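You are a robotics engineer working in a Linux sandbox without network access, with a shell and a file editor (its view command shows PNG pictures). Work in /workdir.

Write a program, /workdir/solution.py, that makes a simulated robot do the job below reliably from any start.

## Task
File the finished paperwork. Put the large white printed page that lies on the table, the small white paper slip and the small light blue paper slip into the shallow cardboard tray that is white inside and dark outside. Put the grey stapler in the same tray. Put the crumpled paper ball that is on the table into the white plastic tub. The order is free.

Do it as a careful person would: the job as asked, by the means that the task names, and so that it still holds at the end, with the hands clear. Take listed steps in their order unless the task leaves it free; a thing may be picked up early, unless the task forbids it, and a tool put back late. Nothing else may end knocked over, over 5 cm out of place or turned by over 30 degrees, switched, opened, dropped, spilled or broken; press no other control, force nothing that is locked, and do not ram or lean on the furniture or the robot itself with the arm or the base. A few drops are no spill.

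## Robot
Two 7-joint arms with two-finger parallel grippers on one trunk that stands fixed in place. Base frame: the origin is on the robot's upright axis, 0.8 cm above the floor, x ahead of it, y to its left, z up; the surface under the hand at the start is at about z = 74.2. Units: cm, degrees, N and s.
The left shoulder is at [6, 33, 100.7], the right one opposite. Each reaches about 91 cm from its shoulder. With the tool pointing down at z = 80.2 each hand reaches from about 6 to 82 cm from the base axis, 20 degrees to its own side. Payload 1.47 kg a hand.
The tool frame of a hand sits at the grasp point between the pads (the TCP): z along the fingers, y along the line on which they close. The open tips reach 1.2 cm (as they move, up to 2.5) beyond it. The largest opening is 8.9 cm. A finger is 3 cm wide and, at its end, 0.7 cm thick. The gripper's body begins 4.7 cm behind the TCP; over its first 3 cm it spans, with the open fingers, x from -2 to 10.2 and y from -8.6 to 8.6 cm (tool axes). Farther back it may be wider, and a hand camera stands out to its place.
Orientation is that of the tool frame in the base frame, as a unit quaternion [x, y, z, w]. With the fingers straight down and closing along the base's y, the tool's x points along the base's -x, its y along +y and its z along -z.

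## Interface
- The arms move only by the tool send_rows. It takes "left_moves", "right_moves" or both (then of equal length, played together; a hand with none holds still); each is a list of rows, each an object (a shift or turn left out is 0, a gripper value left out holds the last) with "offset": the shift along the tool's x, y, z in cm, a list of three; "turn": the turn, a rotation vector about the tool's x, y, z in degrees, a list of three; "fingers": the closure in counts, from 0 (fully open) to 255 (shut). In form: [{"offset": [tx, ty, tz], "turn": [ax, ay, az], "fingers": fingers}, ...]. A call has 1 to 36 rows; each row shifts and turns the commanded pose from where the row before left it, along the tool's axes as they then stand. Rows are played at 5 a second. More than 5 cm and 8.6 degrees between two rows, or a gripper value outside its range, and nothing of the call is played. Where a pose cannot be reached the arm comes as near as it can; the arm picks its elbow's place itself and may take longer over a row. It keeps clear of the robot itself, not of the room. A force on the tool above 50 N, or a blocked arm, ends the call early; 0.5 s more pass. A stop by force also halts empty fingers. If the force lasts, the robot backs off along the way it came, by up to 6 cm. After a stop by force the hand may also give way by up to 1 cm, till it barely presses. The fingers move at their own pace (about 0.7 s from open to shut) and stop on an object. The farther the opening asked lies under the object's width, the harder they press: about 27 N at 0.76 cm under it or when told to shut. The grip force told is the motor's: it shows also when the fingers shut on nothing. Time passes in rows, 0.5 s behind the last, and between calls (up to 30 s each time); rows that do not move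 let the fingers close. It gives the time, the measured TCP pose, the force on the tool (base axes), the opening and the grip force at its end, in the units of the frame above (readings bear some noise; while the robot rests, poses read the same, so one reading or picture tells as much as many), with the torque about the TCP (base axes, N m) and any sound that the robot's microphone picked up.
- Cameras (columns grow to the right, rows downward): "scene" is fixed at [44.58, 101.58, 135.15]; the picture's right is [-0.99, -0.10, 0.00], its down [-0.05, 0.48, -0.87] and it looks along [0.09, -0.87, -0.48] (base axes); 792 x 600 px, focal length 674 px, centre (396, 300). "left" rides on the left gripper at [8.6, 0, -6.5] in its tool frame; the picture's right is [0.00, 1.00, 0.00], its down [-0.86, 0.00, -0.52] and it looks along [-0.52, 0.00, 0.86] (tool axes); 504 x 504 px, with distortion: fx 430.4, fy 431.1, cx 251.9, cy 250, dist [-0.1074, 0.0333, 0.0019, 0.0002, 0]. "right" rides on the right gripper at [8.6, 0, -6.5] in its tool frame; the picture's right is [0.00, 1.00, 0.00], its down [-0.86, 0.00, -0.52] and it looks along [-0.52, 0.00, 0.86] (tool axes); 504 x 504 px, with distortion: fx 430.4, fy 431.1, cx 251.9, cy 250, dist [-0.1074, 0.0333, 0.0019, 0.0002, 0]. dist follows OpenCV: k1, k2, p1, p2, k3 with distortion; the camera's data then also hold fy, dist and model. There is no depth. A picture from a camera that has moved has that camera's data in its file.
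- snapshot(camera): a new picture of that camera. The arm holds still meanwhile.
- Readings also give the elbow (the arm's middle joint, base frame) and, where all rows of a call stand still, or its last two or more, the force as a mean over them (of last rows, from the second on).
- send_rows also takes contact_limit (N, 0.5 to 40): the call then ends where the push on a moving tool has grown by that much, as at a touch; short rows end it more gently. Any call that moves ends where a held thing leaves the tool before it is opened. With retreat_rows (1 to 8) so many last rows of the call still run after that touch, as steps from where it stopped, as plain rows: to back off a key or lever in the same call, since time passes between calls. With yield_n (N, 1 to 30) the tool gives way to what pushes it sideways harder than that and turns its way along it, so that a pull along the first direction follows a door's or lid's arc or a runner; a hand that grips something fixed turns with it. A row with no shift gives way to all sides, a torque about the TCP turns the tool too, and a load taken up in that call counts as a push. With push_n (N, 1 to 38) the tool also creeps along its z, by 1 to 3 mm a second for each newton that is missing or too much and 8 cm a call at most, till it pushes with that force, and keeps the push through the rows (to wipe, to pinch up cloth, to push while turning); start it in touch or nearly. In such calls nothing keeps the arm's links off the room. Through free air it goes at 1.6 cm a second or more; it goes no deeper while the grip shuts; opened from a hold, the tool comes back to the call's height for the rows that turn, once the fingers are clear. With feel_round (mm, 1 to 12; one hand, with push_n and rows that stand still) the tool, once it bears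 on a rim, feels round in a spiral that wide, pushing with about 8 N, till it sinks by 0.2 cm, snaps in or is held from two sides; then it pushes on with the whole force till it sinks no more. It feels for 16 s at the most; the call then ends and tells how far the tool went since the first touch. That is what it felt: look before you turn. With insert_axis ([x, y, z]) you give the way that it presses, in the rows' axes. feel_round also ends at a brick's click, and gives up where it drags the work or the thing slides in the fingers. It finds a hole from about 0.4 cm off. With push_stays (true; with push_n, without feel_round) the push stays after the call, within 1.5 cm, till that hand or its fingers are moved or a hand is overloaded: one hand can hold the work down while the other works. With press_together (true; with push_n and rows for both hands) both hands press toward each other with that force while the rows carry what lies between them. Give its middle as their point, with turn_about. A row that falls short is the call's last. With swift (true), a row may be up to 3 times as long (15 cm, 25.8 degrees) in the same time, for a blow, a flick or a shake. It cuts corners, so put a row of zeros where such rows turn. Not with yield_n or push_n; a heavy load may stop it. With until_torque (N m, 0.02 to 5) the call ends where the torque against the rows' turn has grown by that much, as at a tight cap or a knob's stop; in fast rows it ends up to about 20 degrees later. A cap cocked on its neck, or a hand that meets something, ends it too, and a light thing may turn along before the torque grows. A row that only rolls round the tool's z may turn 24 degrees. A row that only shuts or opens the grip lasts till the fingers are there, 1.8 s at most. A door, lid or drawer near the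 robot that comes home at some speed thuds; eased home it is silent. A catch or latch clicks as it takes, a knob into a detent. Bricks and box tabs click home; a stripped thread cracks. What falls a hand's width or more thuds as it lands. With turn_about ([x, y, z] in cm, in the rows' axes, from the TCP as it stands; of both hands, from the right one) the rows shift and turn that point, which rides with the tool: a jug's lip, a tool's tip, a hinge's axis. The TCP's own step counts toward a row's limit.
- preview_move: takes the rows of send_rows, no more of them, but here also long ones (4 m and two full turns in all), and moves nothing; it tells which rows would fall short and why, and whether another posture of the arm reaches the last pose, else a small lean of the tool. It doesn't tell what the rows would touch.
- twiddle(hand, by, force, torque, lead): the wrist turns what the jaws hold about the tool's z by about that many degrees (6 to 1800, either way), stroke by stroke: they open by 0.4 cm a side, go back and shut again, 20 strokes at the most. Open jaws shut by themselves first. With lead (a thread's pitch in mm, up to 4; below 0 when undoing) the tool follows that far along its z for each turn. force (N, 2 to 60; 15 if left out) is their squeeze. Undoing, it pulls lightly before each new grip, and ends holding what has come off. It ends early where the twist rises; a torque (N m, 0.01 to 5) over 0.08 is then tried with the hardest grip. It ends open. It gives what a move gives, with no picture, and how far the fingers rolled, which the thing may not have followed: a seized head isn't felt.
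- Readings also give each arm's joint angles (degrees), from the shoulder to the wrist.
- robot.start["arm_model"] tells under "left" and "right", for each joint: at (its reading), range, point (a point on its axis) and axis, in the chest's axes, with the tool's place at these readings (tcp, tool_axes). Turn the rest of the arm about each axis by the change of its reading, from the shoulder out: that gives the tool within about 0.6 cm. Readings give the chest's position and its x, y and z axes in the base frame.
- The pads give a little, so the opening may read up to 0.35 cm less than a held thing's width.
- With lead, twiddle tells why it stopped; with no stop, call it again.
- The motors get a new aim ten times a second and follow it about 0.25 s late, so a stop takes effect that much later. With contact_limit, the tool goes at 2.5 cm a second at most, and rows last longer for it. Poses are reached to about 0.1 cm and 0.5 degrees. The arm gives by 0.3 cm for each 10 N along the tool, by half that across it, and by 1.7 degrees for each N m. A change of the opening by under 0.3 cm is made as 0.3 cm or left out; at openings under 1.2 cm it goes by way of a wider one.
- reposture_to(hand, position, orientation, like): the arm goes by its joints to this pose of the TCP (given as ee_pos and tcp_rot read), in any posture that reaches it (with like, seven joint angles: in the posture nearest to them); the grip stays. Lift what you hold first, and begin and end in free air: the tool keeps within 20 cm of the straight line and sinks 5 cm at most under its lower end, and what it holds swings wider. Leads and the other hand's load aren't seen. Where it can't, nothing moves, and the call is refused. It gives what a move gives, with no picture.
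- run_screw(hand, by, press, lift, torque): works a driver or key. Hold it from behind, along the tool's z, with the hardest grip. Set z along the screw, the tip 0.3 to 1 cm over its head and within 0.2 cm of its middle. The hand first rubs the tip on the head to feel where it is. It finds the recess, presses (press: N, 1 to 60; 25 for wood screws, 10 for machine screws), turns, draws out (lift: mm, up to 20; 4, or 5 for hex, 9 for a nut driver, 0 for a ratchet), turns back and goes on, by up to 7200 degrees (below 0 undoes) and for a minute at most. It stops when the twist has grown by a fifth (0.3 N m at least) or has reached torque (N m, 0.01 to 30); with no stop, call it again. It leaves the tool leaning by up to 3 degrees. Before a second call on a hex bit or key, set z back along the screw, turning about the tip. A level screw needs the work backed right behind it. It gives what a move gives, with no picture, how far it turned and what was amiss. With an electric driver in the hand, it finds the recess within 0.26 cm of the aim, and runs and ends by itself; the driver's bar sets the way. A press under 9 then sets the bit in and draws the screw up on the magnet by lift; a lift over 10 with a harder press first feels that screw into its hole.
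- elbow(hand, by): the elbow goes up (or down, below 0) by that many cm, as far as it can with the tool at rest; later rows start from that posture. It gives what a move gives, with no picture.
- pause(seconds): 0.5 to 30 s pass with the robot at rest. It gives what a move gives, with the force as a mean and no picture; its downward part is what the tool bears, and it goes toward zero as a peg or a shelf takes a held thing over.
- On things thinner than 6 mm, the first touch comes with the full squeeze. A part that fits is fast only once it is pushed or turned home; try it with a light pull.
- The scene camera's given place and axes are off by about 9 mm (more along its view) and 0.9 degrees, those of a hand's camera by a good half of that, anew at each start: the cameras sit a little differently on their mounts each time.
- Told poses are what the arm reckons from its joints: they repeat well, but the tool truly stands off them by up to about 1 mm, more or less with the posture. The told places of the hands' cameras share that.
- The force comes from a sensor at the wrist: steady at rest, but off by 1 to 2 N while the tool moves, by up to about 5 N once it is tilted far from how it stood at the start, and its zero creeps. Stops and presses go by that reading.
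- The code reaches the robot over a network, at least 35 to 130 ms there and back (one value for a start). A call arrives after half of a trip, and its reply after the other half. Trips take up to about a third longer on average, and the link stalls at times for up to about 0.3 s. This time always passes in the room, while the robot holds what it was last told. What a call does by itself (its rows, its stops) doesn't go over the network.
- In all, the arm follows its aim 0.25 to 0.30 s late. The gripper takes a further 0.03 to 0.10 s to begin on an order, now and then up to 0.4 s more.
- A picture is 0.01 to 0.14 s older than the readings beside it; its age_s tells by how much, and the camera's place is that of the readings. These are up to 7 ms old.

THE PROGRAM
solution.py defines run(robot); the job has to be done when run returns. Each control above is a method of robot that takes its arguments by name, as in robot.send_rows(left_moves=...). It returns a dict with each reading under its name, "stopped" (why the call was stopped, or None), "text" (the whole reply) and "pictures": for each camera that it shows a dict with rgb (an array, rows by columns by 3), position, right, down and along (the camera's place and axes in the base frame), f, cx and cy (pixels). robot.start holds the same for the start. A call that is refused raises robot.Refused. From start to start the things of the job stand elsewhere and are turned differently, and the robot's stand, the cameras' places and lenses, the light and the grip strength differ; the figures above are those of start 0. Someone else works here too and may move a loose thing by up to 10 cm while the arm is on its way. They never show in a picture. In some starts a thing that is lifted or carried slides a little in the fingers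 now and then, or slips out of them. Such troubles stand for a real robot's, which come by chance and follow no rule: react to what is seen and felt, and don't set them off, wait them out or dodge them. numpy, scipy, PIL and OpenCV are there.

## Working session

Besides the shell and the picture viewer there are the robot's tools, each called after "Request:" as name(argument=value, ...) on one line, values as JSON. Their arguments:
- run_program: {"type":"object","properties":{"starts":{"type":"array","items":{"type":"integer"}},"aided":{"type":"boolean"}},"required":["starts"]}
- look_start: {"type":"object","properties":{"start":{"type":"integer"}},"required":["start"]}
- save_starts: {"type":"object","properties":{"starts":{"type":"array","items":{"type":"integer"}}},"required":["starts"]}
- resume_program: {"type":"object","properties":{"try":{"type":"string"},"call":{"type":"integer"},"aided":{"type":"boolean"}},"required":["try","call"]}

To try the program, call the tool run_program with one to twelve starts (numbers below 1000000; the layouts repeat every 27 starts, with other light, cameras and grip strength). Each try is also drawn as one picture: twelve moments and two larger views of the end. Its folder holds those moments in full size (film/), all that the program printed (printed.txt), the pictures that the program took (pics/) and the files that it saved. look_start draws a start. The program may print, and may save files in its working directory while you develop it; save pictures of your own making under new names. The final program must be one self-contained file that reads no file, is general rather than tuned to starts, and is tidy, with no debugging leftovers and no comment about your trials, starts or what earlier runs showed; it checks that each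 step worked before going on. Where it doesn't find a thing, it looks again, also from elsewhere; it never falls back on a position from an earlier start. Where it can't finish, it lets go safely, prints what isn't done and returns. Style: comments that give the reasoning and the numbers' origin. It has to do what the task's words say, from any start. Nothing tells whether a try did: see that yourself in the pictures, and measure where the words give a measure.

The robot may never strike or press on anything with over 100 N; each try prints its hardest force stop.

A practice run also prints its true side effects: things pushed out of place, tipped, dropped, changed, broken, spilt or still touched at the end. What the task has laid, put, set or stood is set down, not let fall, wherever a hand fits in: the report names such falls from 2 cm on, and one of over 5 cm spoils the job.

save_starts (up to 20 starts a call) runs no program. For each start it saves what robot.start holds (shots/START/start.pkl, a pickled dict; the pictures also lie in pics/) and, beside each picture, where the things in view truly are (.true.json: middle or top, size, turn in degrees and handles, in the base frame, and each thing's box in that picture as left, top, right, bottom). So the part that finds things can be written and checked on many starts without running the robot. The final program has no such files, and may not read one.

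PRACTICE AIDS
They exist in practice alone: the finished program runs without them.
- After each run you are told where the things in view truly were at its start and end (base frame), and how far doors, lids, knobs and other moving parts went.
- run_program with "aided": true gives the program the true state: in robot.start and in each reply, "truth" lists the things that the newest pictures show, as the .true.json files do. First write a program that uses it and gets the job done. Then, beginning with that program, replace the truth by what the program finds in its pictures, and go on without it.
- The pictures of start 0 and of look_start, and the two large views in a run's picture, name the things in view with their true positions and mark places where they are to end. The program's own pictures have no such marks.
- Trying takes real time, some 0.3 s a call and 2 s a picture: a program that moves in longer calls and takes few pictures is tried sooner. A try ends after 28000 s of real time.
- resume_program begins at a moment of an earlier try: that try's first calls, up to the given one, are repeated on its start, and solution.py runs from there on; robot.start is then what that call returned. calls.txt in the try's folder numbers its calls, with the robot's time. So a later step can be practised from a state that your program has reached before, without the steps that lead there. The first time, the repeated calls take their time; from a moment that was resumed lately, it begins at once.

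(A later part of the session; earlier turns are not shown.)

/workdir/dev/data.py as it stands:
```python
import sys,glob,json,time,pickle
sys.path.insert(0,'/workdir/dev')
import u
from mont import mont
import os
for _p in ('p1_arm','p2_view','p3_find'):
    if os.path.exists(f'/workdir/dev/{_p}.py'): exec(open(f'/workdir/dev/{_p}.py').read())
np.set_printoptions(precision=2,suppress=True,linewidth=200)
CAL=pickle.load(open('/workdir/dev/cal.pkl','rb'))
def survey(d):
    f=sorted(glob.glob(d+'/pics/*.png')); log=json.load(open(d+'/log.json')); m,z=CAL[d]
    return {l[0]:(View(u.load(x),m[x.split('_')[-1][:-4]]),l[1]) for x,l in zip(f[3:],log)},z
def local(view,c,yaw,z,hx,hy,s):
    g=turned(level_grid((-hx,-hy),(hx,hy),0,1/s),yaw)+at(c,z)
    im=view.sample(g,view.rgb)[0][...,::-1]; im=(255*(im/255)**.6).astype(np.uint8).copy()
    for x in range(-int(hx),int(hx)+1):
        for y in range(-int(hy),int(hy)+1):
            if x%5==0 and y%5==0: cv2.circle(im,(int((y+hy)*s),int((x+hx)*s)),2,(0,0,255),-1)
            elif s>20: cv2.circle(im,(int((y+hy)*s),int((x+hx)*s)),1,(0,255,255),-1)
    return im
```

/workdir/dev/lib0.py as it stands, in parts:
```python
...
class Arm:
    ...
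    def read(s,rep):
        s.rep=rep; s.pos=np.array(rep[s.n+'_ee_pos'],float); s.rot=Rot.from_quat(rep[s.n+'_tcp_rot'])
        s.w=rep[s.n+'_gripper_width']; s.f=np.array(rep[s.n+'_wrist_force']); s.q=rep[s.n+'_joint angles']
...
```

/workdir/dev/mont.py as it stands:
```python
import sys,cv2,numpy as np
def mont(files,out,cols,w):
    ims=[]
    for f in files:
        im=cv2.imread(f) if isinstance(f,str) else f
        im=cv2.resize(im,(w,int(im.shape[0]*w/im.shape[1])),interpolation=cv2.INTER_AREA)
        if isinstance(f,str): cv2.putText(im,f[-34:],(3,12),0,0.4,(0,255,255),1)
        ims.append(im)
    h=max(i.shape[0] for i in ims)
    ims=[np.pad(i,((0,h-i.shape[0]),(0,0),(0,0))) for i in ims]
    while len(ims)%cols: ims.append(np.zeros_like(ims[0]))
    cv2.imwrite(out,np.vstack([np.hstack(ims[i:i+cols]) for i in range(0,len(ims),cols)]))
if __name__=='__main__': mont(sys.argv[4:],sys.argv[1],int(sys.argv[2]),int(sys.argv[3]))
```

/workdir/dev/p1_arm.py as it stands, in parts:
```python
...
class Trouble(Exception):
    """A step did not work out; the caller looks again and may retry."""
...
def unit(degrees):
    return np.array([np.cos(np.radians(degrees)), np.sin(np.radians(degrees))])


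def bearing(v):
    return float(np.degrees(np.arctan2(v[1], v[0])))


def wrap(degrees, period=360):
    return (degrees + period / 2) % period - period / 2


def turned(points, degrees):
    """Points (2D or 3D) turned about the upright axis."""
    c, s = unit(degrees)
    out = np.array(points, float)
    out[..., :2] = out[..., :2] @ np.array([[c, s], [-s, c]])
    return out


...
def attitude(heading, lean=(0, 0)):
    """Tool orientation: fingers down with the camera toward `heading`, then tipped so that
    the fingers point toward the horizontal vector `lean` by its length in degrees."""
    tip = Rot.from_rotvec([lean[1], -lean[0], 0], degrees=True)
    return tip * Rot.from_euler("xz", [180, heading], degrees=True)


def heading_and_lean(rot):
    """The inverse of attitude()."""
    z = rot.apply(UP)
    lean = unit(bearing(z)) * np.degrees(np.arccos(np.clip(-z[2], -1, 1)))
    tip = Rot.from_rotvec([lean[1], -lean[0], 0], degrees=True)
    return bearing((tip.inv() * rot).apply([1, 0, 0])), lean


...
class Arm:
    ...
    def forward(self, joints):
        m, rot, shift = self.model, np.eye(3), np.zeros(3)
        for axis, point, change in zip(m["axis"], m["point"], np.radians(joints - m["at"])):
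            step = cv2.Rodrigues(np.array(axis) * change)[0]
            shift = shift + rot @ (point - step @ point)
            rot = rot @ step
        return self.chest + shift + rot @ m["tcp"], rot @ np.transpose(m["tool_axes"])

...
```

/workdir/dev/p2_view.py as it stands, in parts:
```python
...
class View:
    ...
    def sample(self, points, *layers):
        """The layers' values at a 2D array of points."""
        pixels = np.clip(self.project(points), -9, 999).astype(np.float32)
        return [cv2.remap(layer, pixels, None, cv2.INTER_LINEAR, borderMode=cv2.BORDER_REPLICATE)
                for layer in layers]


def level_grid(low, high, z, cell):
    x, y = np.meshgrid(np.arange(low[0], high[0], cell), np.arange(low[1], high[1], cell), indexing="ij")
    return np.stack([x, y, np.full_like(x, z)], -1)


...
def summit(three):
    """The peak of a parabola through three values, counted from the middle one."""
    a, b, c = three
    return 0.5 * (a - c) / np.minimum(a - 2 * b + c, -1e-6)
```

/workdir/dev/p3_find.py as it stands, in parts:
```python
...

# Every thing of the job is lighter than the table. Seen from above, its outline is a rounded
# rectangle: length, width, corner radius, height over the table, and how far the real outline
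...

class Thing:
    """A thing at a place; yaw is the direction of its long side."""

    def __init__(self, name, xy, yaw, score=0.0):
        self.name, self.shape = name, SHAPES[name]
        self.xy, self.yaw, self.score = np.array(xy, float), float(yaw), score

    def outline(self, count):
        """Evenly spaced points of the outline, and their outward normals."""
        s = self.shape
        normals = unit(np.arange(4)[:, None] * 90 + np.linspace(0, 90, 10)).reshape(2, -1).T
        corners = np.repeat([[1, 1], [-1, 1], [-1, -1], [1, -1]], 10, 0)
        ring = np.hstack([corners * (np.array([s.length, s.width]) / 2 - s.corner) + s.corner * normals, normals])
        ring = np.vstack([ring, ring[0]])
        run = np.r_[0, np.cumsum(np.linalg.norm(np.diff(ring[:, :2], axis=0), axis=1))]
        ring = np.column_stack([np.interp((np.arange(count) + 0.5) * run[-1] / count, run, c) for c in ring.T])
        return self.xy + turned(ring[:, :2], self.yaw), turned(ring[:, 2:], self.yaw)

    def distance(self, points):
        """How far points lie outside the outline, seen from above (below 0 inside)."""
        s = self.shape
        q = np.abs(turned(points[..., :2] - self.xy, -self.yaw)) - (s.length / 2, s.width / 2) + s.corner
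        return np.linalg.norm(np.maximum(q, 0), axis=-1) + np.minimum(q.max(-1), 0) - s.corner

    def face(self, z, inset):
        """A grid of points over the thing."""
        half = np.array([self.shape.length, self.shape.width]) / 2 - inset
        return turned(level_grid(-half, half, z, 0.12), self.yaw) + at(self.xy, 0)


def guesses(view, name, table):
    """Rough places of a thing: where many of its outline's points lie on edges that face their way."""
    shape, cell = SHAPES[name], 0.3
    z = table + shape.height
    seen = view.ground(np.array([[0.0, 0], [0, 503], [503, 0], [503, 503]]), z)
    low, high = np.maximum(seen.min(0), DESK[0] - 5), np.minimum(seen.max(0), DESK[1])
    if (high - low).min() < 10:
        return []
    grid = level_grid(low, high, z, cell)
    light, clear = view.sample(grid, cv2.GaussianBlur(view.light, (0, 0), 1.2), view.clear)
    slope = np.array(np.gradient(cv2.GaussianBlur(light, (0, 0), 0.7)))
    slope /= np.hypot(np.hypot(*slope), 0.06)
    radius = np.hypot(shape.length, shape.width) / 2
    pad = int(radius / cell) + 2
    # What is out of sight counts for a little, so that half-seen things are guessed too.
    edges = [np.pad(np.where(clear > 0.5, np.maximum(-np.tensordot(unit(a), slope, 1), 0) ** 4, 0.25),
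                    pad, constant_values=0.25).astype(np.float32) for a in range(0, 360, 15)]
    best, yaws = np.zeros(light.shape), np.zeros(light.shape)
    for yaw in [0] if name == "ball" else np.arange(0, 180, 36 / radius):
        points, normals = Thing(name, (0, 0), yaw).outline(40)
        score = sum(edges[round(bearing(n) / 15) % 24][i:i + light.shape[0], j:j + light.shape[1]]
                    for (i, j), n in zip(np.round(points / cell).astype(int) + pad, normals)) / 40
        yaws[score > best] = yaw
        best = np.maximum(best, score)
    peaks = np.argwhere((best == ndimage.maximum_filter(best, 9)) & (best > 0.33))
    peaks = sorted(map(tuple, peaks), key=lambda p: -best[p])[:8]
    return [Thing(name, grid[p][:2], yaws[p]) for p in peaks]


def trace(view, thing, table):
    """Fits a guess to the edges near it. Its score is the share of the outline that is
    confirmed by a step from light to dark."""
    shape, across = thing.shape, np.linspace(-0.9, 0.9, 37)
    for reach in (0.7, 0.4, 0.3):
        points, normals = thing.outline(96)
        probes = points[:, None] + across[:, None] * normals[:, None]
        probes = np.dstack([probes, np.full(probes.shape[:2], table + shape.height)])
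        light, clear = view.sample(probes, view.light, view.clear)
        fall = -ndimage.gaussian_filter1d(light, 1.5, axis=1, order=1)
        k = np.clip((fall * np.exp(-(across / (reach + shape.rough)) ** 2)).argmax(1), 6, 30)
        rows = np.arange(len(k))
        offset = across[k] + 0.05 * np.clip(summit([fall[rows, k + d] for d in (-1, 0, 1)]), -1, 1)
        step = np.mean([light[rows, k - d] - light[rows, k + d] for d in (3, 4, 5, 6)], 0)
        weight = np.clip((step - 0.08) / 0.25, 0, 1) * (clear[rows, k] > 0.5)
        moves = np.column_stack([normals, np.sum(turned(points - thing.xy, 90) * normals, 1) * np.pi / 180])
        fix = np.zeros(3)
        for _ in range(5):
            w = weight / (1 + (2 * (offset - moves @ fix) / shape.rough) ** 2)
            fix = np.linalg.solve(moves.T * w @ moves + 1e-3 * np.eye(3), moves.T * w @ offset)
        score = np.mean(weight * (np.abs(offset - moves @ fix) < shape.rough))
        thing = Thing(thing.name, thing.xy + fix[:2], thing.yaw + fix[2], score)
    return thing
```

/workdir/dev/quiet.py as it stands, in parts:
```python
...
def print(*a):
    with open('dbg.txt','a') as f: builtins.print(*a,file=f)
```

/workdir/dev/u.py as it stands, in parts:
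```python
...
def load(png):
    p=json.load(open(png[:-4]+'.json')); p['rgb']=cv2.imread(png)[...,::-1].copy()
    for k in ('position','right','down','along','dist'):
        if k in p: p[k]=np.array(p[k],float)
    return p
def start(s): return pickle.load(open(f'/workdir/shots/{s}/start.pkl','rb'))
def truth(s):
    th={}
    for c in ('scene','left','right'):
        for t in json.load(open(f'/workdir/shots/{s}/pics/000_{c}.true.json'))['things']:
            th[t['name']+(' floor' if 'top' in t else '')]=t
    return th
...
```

View /workdir/dev/m0.jpg

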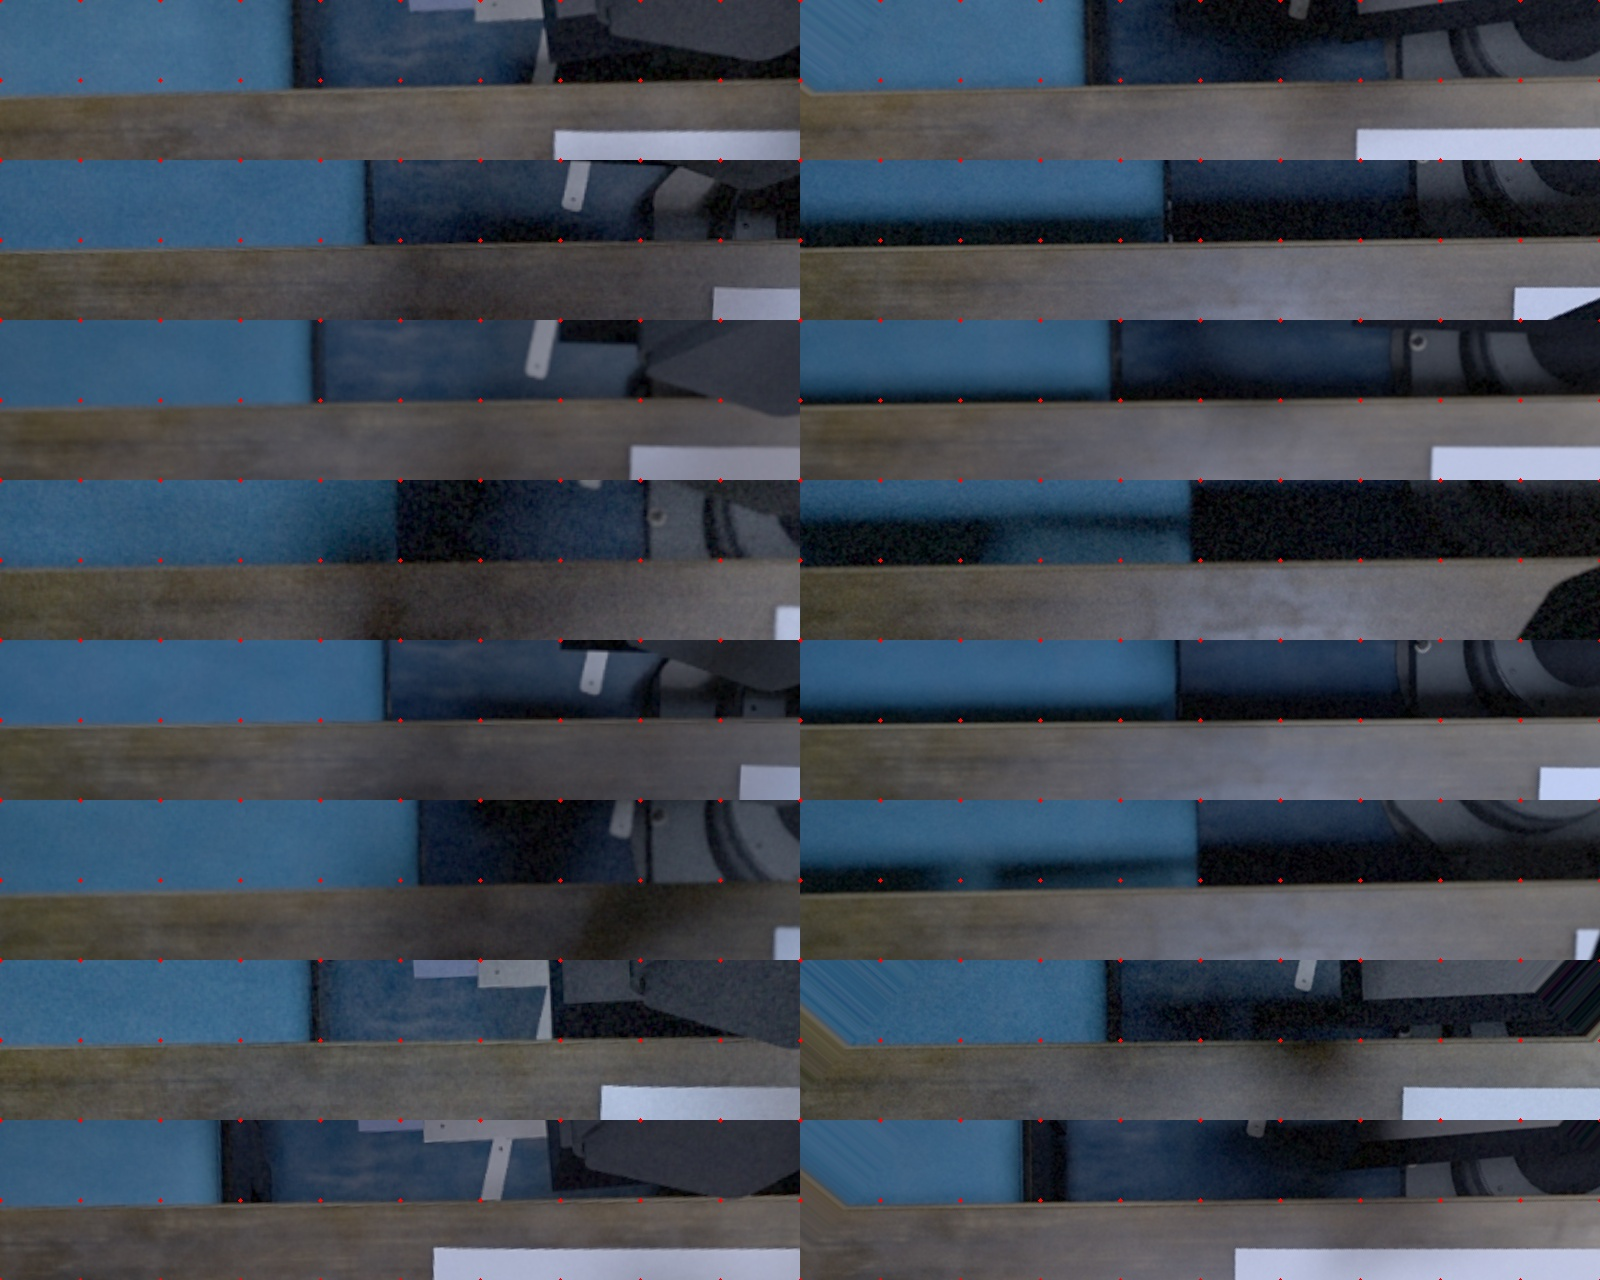

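```bash
cd /workdir && python3 - <<'E'
import re
s=open('dev/p3_find.py').read()
old=s[s.index('# Every thing of the job'):s.index('class Thing')]
new='''# The things are lighter than the table. Seen from above, each outline is a rounded rectangle:
# length, width, corner radius, height over the table, and how far the real outline may stray
# from that (cm); then the range of log(blue / red) of its face. Sizes were measured in
# rectified pictures; the ranges allow for the bluish light and the cameras' colour casts, and
# keep out the yellow pad and the ink pad, which are as large as a slip.
Shape = namedtuple("Shape", "length width corner height rough blue")
SHAPES = {
    "tray": Shape(41.0, 25.0, 0, 4.6, 0.45, (0.0, 0.8)),
    "tub": Shape(27.0, 17.0, 3.8, 10.0, 0.25, (-0.15, 0.6)),
    "page": Shape(35.6, 21.6, 0, 0.05, 0.3, (0.0, 0.7)),
    "slip": Shape(10.5, 7.4, 0, 0.05, 0.2, (-0.12, 0.9)),
    "stapler": Shape(11.1, 2.6, 0, 4.5, 0.3, (0.05, 0.7)),
    "ball": Shape(4.6, 4.6, 2.3, 2.1, 0.35, (-0.05, 0.6)),
    "stamp": Shape(2.9, 2.9, 1.45, 6.4, 0.25, (-1.2, -0.3)),
}


'''
s=s.replace(old,new)
s=s.replace('[0] if name == "ball" else','[0] if shape.length == shape.width else')
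s=s.replace("np.clip((step - 0.08) / 0.25, 0, 1)","np.clip((step - 0.1) / 0.35, 0, 1)")
s=s.replace("""        score = np.mean(weight * (np.abs(offset - moves @ fix) < shape.rough))
""","""        # The four sides count alike, or any light bar would pass for the stapler.
        sides = np.array([round((bearing(n) - thing.yaw) / 90) % 4 for n in normals])
        score = np.mean(ndimage.mean(weight * (np.abs(offset - moves @ fix) < shape.rough), sides, range(4)))
""")
s+='''

def spot(view, name, table):
    """All that looks like this kind of thing in one picture, the likeliest first."""
    found = []
    for thing in sorted((trace(view, g, table) for g in guesses(view, name, table)), key=lambda t: -t.score):
        if thing.score < 0.4 or any(other.distance(thing.xy) < 0 for other in found):
            continue
        rgb, clear = view.sample(thing.face(table + thing.shape.height, 0.7), view.rgb, view.clear)
        if clear.mean() > 0.3:
            red, green, blue = np.median(rgb[clear > 0.5], 0) + 1
            thing.blue = np.log(blue / red)
            if green > 30 and thing.shape.blue[0] < thing.blue < thing.shape.blue[1]:
                found.append(thing)
    return found


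def table_edge(views, table, y):
    """The table's near edge, as its point at this y and the direction that leads onto the table:
    the longest straight line where the red of the wood begins (floor and seats are blue or black)."""
    cell = 0.15
    grid = level_grid((5, y - 40), (50, y + 60), table, cell)
    rise, count = np.zeros((2, *grid.shape[:2]))
    for view in views:
        red, clear = view.sample(grid, np.log(view.rgb[..., 0] + 10), view.clear)
        rise += clear * np.tanh(ndimage.gaussian_filter(red, (1, 2), order=(1, 0)) / 0.12)
        count += clear
    rise = np.float32(rise / np.maximum(count, 1))
    slopes = np.arange(-0.3, 0.3, 0.002)
    sums = np.array([cv2.warpAffine(rise, np.array([[1, 0, 0], [-m, 1, m * 40 / cell]]), rise.shape[::-1]).sum(1)
                     for m in slopes])
    m, i = np.unravel_index(sums[:, 1:-1].argmax(), sums[:, 1:-1].shape)
    table_edge.dbg = sums.max()*cell, np.sort(np.where(np.abs(np.arange(sums.shape[1])-i)>8,sums.max(0),0))[-1]*cell  #DBG
    if sums.max() * cell < 40:
        raise Trouble("the table's edge was not found")
    return np.array([5 + (i + 1 + summit(sums[m, i:i + 3])) * cell, y]), bearing((1, -slopes[m]))
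'''
open('dev/p3_find.py','w').write(s)
E
cat > /tmp/a.py <<'E'
exec(open('/workdir/dev/data.py').read())
for d in list(CAL):
    S,z=survey(d); T=S['station'][1]
    t=T['first printed page']; c=np.array(t['own_corners']); yaw=bearing(c[0]-c[1]+c[3]-c[2]); n=unit(yaw); O=np.array(t['centre'][:2])-13.8*n
    E,y=table_edge([S[k][0] for k in 'ABCDEFGH'],z,-57)
    st=[(k,round(t.score,2),np.linalg.norm(t.xy-T['rubber stamp']['centre'][:2]).round(1)) for k in 'GFEH' for t in spot(S[k][0],'stamp',z)]
    print(d[-3:],((E-O)@n).round(2),round(y-yaw,1),np.array(table_edge.dbg).round(),*[f'{a}:{b}/{c}' for a,b,c in st])
for s in range(27):
    T=u.truth(s); tr=T['cardboard tray']; tb=T['white tub']
    tray=Thing('tray',tr['centre'][:2],tr['yaw']+90); tub=Thing('tub',tb['centre'][:2],tb['yaw'])
    b=np.array(T['paper ball']['centre'][:2]) if 'paper ball' in T else np.zeros(2); o=np.array(T['loose order slip']['centre'][:2])
    print(s,'gap',tray.distance(tub.outline(100)[0]).min().round(1),'ball',b,'tub',tub.distance(b).round(1),'tray',tray.distance(b).round(1),'reach',np.linalg.norm(b-(6,33)).round(),'| order',np.linalg.norm(o-(6,33)).round(),np.linalg.norm(o-(6,-33)).round(),'| tray',np.linalg.norm(tray.xy-(6,-33)).round(),'tub',np.linalg.norm(tub.xy-(6,33)).round(),T['first printed page']['centre'])
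E
python3 /tmp/a.py
```

```text
t27 0.37 1.2 [74. 34.] G:0.67/0.1 G:0.52/2.5 G:0.52/3.0 F:0.66/3.2 F:0.6/0.2 E:0.41/4.6
t30 0.18 0.7 [70. 37.] G:0.66/3.2 G:0.57/0.2 G:0.45/10.3 G:0.43/16.2 G:0.41/18.3 G:0.41/13.4 F:0.42/21.1 F:0.42/19.0
t34 0.09 0.7 [74. 36.] G:0.63/2.6 G:0.5/1.1 G:0.43/15.6 G:0.42/17.8 G:0.42/13.0 F:0.42/15.8 F:0.42/20.6 F:0.42/18.4 E:0.42/18.8 H:0.41/20.0
t47 0.13 0.7 [69. 41.] G:0.67/0.2 G:0.61/3.7 G:0.43/16.4 G:0.43/10.5 G:0.41/13.4 G:0.41/18.4 F:0.41/21.3 F:0.41/19.4
t12 -0.09 0.6 [68. 39.] G:0.62/3.4 G:0.59/0.2 G:0.43/10.3 G:0.42/16.2 G:0.42/18.2 G:0.41/13.3 F:0.42/21.0 F:0.42/13.2 F:0.41/18.9
t13 0.32 0.9 [60. 39.] G:0.69/0.3 G:0.56/4.5 G:0.49/15.9 G:0.41/9.8 F:0.58/5.2 F:0.42/20.1
t21 0.0 0.7 [74. 36.] G:0.62/0.1 G:0.61/2.7
t23 0.02 0.8 [71. 32.] G:0.69/0.2 G:0.51/2.6 G:0.5/2.4 G:0.42/8.4 F:0.62/2.6 F:0.45/0.7 F:0.41/11.2 E:0.73/4.5 E:0.72/0.3 H:0.61/4.5 H:0.42/12.4
t26 0.17 0.8 [78. 42.] G:0.64/2.9 G:0.52/1.0 G:0.43/12.9 G:0.42/15.6 G:0.42/10.0 F:0.42/18.5 F:0.42/15.8 F:0.41/20.5
t35 0.1 0.7 [69. 40.] G:0.67/0.3 G:0.66/3.8 G:0.44/16.3 G:0.42/18.2 G:0.41/13.2 F:0.42/19.2
t44 -0.06 0.7 [65. 38.] G:0.62/0.1 G:0.58/3.7 G:0.51/2.4 G:0.49/8.8 F:0.67/4.3
rt5 0.24 1.0 [65. 33.] G:0.71/0.2 G:0.54/2.9 G:0.5/2.9 F:0.66/2.5 F:0.63/0.3 H:0.68/4.4
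t52 -0.01 0.6 [75. 35.] G:0.64/0.2 G:0.62/2.9 G:0.45/14.9 G:0.41/12.2 F:0.44/3.4 F:0.42/17.4
t64 0.29 0.9 [77. 39.] G:0.63/0.1 G:0.6/3.5 G:0.45/15.9 G:0.42/10.0 G:0.42/17.9
t69 -0.14 0.7 [76. 39.] G:0.62/2.7 G:0.46/0.2 G:0.43/15.3 G:0.42/9.5 G:0.42/17.5 F:0.42/20.2 F:0.41/18.0 H:0.42/19.5
rt7 0.03 0.7 [73. 36.] G:0.6/2.7 G:0.52/0.9 G:0.44/15.7 G:0.43/10.0 G:0.42/17.9 G:0.41/13.1 F:0.42/20.7 F:0.42/15.9 F:0.42/18.5 E:0.42/18.8 H:0.41/20.2
0 gap 26.4 ball [53.3  4. ] tub 21.0 tray 8.5 reach 55.0 | order 70.0 76.0 | tray 66.0 tub 38.0 [37.8, -21.3, 74.2]
1 gap 13.1 ball [55.8  9.4] tub 5.7 tray 12.6 reach 55.0 | order 66.0 70.0 | tray 62.0 tub 35.0 [34.1, -26.4, 75.8]
2 gap 23.0 ball [71.2  7.8] tub 20.1 tray 18.6 reach 70.0 | order 71.0 68.0 | tray 62.0 tub 35.0 [34.2, -32.3, 74.5]Traceback (most recent call last):
  File "/tmp/a.py", line 9, in <module>
    T=u.truth(s); tr=T['cardboard tray']; tb=T['white tub']
                     ~^^^^^^^^^^^^^^^^^^
KeyError: 'cardboard tray'
```

```bash
cd /workdir && cat > /tmp/a.py <<'E'
exec(open('/workdir/dev/data.py').read())
for s in range(27):
    T=u.truth(s); tr=T['cardboard tray floor']; tb=T['white tub']
    tray=Thing('tray',np.array(tr['top'][:2])+turned([-.4,-.85],tr['yaw']),tr['yaw']+90); tub=Thing('tub',tb['centre'][:2],tb['yaw'])
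    t=T['first printed page']; c=np.array(t['own_corners']); yaw=bearing(c[0]-c[1]+c[3]-c[2]); P=np.array(t['centre'][:2])
    b=np.array(T['paper ball']['centre'][:2]) if 'paper ball' in T else np.zeros(2); o=np.array(T['loose order slip']['centre'][:2])
    print(s,'gap',tray.distance(tub.outline(100)[0]).min().round(),'ball',turned(b-P,-yaw).round(),'tub',tub.distance(b).round(),'tray',tray.distance(b).round(),'reach',np.linalg.norm(b-(6,33)).round(),'| order',np.linalg.norm(o-(6,33)).round(),np.linalg.norm(o-(6,-33)).round(),'| tray',np.linalg.norm(tray.xy-(6,-33)).round(),'tub',np.linalg.norm(tub.xy-(6,33)).round(),P.round(),round(yaw))
E
python3 /tmp/a.py | sed 's/\.0//g'
```

```text
0 gap 26 ball [12. 27.] tub 21 tray 9 reach 55 | order 70 76 | tray 66 tub 38 [ 38. -21.] -7
1 gap 13 ball [19. 37.] tub 6 tray 13 reach 55 | order 66 70 | tray 62 tub 35 [ 34. -26.] -4
2 gap 23 ball [33. 44.] tub 20 tray 19 reach 70 | order 71 68 | tray 62 tub 35 [ 34. -32.] -6
3 gap 12 ball [18. 28.] tub 8 tray 4 reach 53 | order 61 76 | tray 67 tub 37 [ 37. -19.] 3
4 gap 16 ball [23. 47.] tub 14 tray 22 reach 54 | order 65 74 | tray 67 tub 33 [ 39. -25.] 4
5 gap 29 ball [28. 44.] tub 20 tray 20 reach 71 | order 78 70 | tray 65 tub 39 [ 38. -37.] -8
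6 gap 12 ball [12. 24.] tub 10 tray 9 reach 50 | order 62 80 | tray 71 tub 35 [ 40. -15.] 5
7 gap 21 ball [31. 44.] tub 20 tray 19 reach 59 | order 62 72 | tray 64 tub 26 [ 36. -24.] 2
8 gap 27 ball [13. 24.] tub 25 tray 7 reach 51 | order 63 83 | tray 74 tub 31 [ 42. -13.] 5
9 gap 16 ball [14. 26.] tub 10 tray 7 reach 53 | order 66 74 | tray 64 tub 34 [ 35. -21.] -4
10 gap 11 ball [-6. 30.] tub 6 tray 27 reach 33 | order 65 76 | tray 65 tub 38 [ 36. -19.] -3
11 gap 11 ball [11. 25.] tub 10 tray 10 reach 53 | order 66 74 | tray 67 tub 41 [ 38. -24.] 1
12 gap 18 ball [-4. 23.] tub 18 tray 25 reach 38 | order 62 76 | tray 67 tub 36 [ 36. -18.] 1
13 gap 18 ball [14. 31.] tub 12 tray 9 reach 58 | order 73 83 | tray 72 tub 49 [ 43. -18.] -6
14 gap 20 ball [14. 28.] tub 14 tray 7 reach 48 | order 61 80 | tray 69 tub 29 [ 37. -13.] 1
15 gap 32 ball [16. 33.] tub 22 tray 11 reach 52 | order 65 71 | tray 57 tub 28 [ 34. -25.] -3
16 gap 27 ball [22. 41.] tub 16 tray 17 reach 53 | order 63 73 | tray 63 tub 26 [ 34. -21.] -2
17 gap 16 ball [14. 25.] tub 12 tray 7 reach 60 | order 72 77 | tray 69 tub 49 [ 40. -23.] -5
18 gap 27 ball [28. 44.] tub 17 tray 23 reach 61 | order 66 74 | tray 59 tub 30 [ 37. -23.] -1
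19 gap 26 ball [20. 48.] tub 14 tray 24 reach 49 | order 61 75 | tray 65 tub 27 [ 34. -17.] -1
20 gap 21 ball [23. 27.] tub 21 tray 7 reach 57 | order 61 80 | tray 62 tub 27 [ 39. -15.] 5
21 gap 23 ball [13. 49.] tub 5 tray 26 reach 45 | order 66 70 | tray 62 tub 30 [ 34. -27.] -3
22 gap 17 ball [28. 46.] tub 13 tray 21 reach 60 | order 65 74 | tray 65 tub 36 [ 36. -22.] -2
23 gap 16 ball [30. 41.] tub 10 tray 16 reach 70 | order 74 66 | tray 63 tub 49 [ 35. -38.] -5
24 gap 25 ball [24. 43.] tub 14 tray 19 reach 52 | order 60 75 | tray 64 tub 28 [ 34. -18.] 0
25 gap 16 ball [28. 46.] tub 18 tray 22 reach 67 | order 74 66 | tray 63 tub 41 [ 36. -38.] -4
26 gap 16 ball [11. 23.] tub 16 tray 9 reach 51 | order 62 70 | tray 61 tub 37 [ 33. -24.] -1
```

```bash
cd /workdir && cat dev/kin.py; cat runs/007_start22/printed.txt | tail -5; ls runs/007_start22 runs/007_start22/pics | head -80 | tr '\n' ' '
```

```text
from u import *
from lib0 import *
from scipy.optimize import least_squares
M=start(0)['arm_model']; CH=np.array([0,0,100.7])
def fk(n,q):
    m=M[n]; R=np.eye(3); t=np.zeros(3); pts=[]
    for a,p,q0,qi in zip(m['axis'],m['point'],m['at'],q):
        pts.append(R@p+t+CH)
        Ri=cv2.Rodrigues(np.array(a)*np.radians(qi-q0))[0]; t=t+R@(p-Ri@p); R=R@Ri
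    return R@m['tcp']+t+CH,R@np.array(m['tool_axes']).T,np.array(pts)
def ik(n,p,r,q0,q3=0):
    def res(q):
        P,R,_=fk(n,q); return np.r_[P-p,20*(R-r.as_matrix()).ravel(),0.01*(q[2]-q3)]
    s=least_squares(res,q0); return s.x,s.cost
if __name__=='__main__':
  np.set_printoptions(suppress=True,precision=0,linewidth=200)
  for x in (10,17,24):
   for y in (-56,-62):
    for th in (50,60):
      for q3 in (-30,0,30):
        q,c=ik('right',[x,y,75],Ry(-th)*Rz(-90)*DOWN,[-90,10,0,150,50,60,-140],q3); _,_,pts=fk('right',q)
        print(x,y,th,q,round(c,3),'elbow',pts[3],'wrist',pts[4])
  for p,th in (([70,-10,98],0),([70,-38,98],0),([62,-10,80],35),([62,-38,80],35),([30,-55,98],0)):
        q,c=ik('right',p,Ry(-th)*Rz(-90)*DOWN,[0,10,0,100,0,60,-90]); print(p,th,q,round(c,3))
       loose order slip [66.7, 9.4, 75.3] [[63.0, 14.7, 75.2], [63.0, 4.2, 75.2], [70.4, 4.2, 75.2], [70.4, 14.7, 75.2]] 75.3 1.0
   right 144.1 [ 64.31 -21.57  81.83] [-91.  35.  -1.] 2.47 [0.3 0.9 0.4] [ 121.  -85.  -92.  122. -120.   72.  161.] [ 26. -55. 103.]  
       loose order slip [66.7, 9.4, 75.3] [[63.0, 14.7, 75.2], [63.0, 4.2, 75.2], [70.4, 4.2, 75.2], [70.4, 14.7, 75.2]] 75.3 1.0
   right 145.5 [ 60.35 -21.46  92.16] [-91.  35.  -1.] 2.47 [0.6 1.  0.2] [ 116.  -79.  -78.  128. -107.   79.  160.] [ 23. -56. 107.]  
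       loose order slip [66.7, 9.4, 75.3] [[63.0, 14.7, 75.2], [63.0, 4.2, 75.2], [70.4, 4.2, 75.2], [70.4, 14.7, 75.2]] 75.3 1.0
runs/007_start22: calls.txt film film.png pics printed.txt solution.py  runs/007_start22/pics: 000_left.json 000_left.png 000_right.json 000_right.png 000_scene.json 000_scene.png 009_scene.json 009_scene.png 014_right.json 014_right.png 016_right.json 016_right.png 019_scene.json 019_scene.png 021_scene.json 021_scene.png 024_scene.json 024_scene.png 026_scene.json 026_scene.png 028_scene.json 028_scene.png 030_scene.json 030_scene.png 032_scene.json 032_scene.png 034_scene.json 034_scene.png 036_scene.json 036_scene.png 038_scene.json 038_scene.png 040_scene.json 040_scene.png 047_scene.json 047_scene.png 052_right.json 052_right.png 054_right.json 054_right.png 059_scene.json 059_scene.png 061_right.json 061_right.png 062_scene.json 062_scene.png 064_scene.json 064_scene.png 066_scene.json 066_scene.png 068_scene.json 068_scene.png 077_scene.json 077_scene.png 082_right.json 082_right.png 084_right.json 084_right.png 088_scene.json 088_scene.png 090_right.json 090_right.png 091_scene.json 091_scene.png 093_scene.json 093_scene.png 095_scene.json 095_scene.png 097_scene.json 097_scene.png 
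```

```bash
cd /workdir && cat > /tmp/a.py <<'E'
exec(open('/workdir/dev/data.py').read())
for d in CAL:
    log=json.load(open(d+'/log.json'))
    for (a,A),(b,B) in zip(log,log[1:]):
        for k in A:
            if 'centre' in A[k] and np.linalg.norm(np.subtract(A[k]['centre'],B[k]['centre']))>0.5: print(d,a,b,k,A[k]['centre'],B[k]['centre'])
class Rb: start=u.start(0)
class A2(Arm):
    def note(s,r): pass
def ik(a,goal,rot):
    def error(j):
        p,ax=a.forward(j); return np.r_[p-goal,20*(ax-rot.as_matrix()).ravel(),0.02*j[2]]
    sign=a.model['axis'][0][2]; out=bearing(goal-a.shoulder)
    r=least_squares(error,[sign*out,0,0,110,0,60,-sign*wrap(heading_and_lean(rot)[0]-out)]); return r.x.round(),round(r.cost,2)
L=A2(Rb,'left'); print(L.model['range'])
for d in (22,27,35,45,55,62,68):
    print(d,*[ik(L,np.array([6+d,33,78.]),attitude(0,(l,0)))[0][[1,3,5]] for l in (0,22)],ik(L,np.array([6+d,33,92.]),attitude(0,(22,0)))[0][[1,3,5]],ik(L,np.array([6+d,33,78.]),attitude(60,22*unit(60))))
for z in (77,85,95,100,103):
    print(z,[max(d for d in range(55,95) if ik(L,np.array([6+d,33,z]),attitude(0,(l,0)))[1]<0.005) for l in (0,10,20,30)])
E
python3 /tmp/a.py; python3 dev/mont.py dev/m0.jpg 4 420 runs/007_start22/pics/0{19,21,24,26,28,30,32,34,36,38,40}_scene.png runs/007_start22/pics/090_right.png
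```

```text
[[-175.0, 175.0], [-116.0, 118.0], [-175.0, 175.0], [-3.0, 181.0], [-175.0, 175.0], [-95.0, 178.0], [-175.0, 175.0]]
22 [-27. 179.  28.] [-40. 197.   1.] [-88. 182.  63.] (array([ 10., -29.,   0., 182., -48.,  28., 113.]), np.float64(0.0))
27 [-14. 169.  25.] [-16. 186. -12.] [-63. 177.  44.] (array([  6., -15.,   0., 172., -55.,  25., 117.]), np.float64(0.0))
35 [  0. 154.  26.] [ -1. 170. -11.] [-35. 165.  29.] (array([  4.,  -1.,  -0., 156., -55.,  24., 115.]), np.float64(0.0))
45 [ 15. 133.  32.] [ 12. 151.  -4.] [-12. 147.  24.] (array([  4.,  13.,   0., 138., -48.,  27., 107.]), np.float64(0.0))
55 [ 30. 109.  41.] [ 24. 130.   4.] [  6. 126.  26.] (array([  4.,  27.,   0., 117., -39.,  32.,  97.]), np.float64(0.0))
62 [42. 89. 49.] [ 33. 113.  11.] [ 18. 110.  30.] (array([  5.,  38.,  -0., 100., -33.,  38.,  90.]), np.float64(0.0))
68 [55. 66. 60.] [42. 97. 19.] [29. 94. 36.] (array([  5.,  48.,  -0.,  81., -29.,  45.,  85.]), np.float64(0.0))
77 [72, 76, 80, 83]
85 [71, 76, 80, 83]
95 [69, 74, 78, 82]
100 [68, 72, 77, 81]
103 [66, 71, 76, 80]
```

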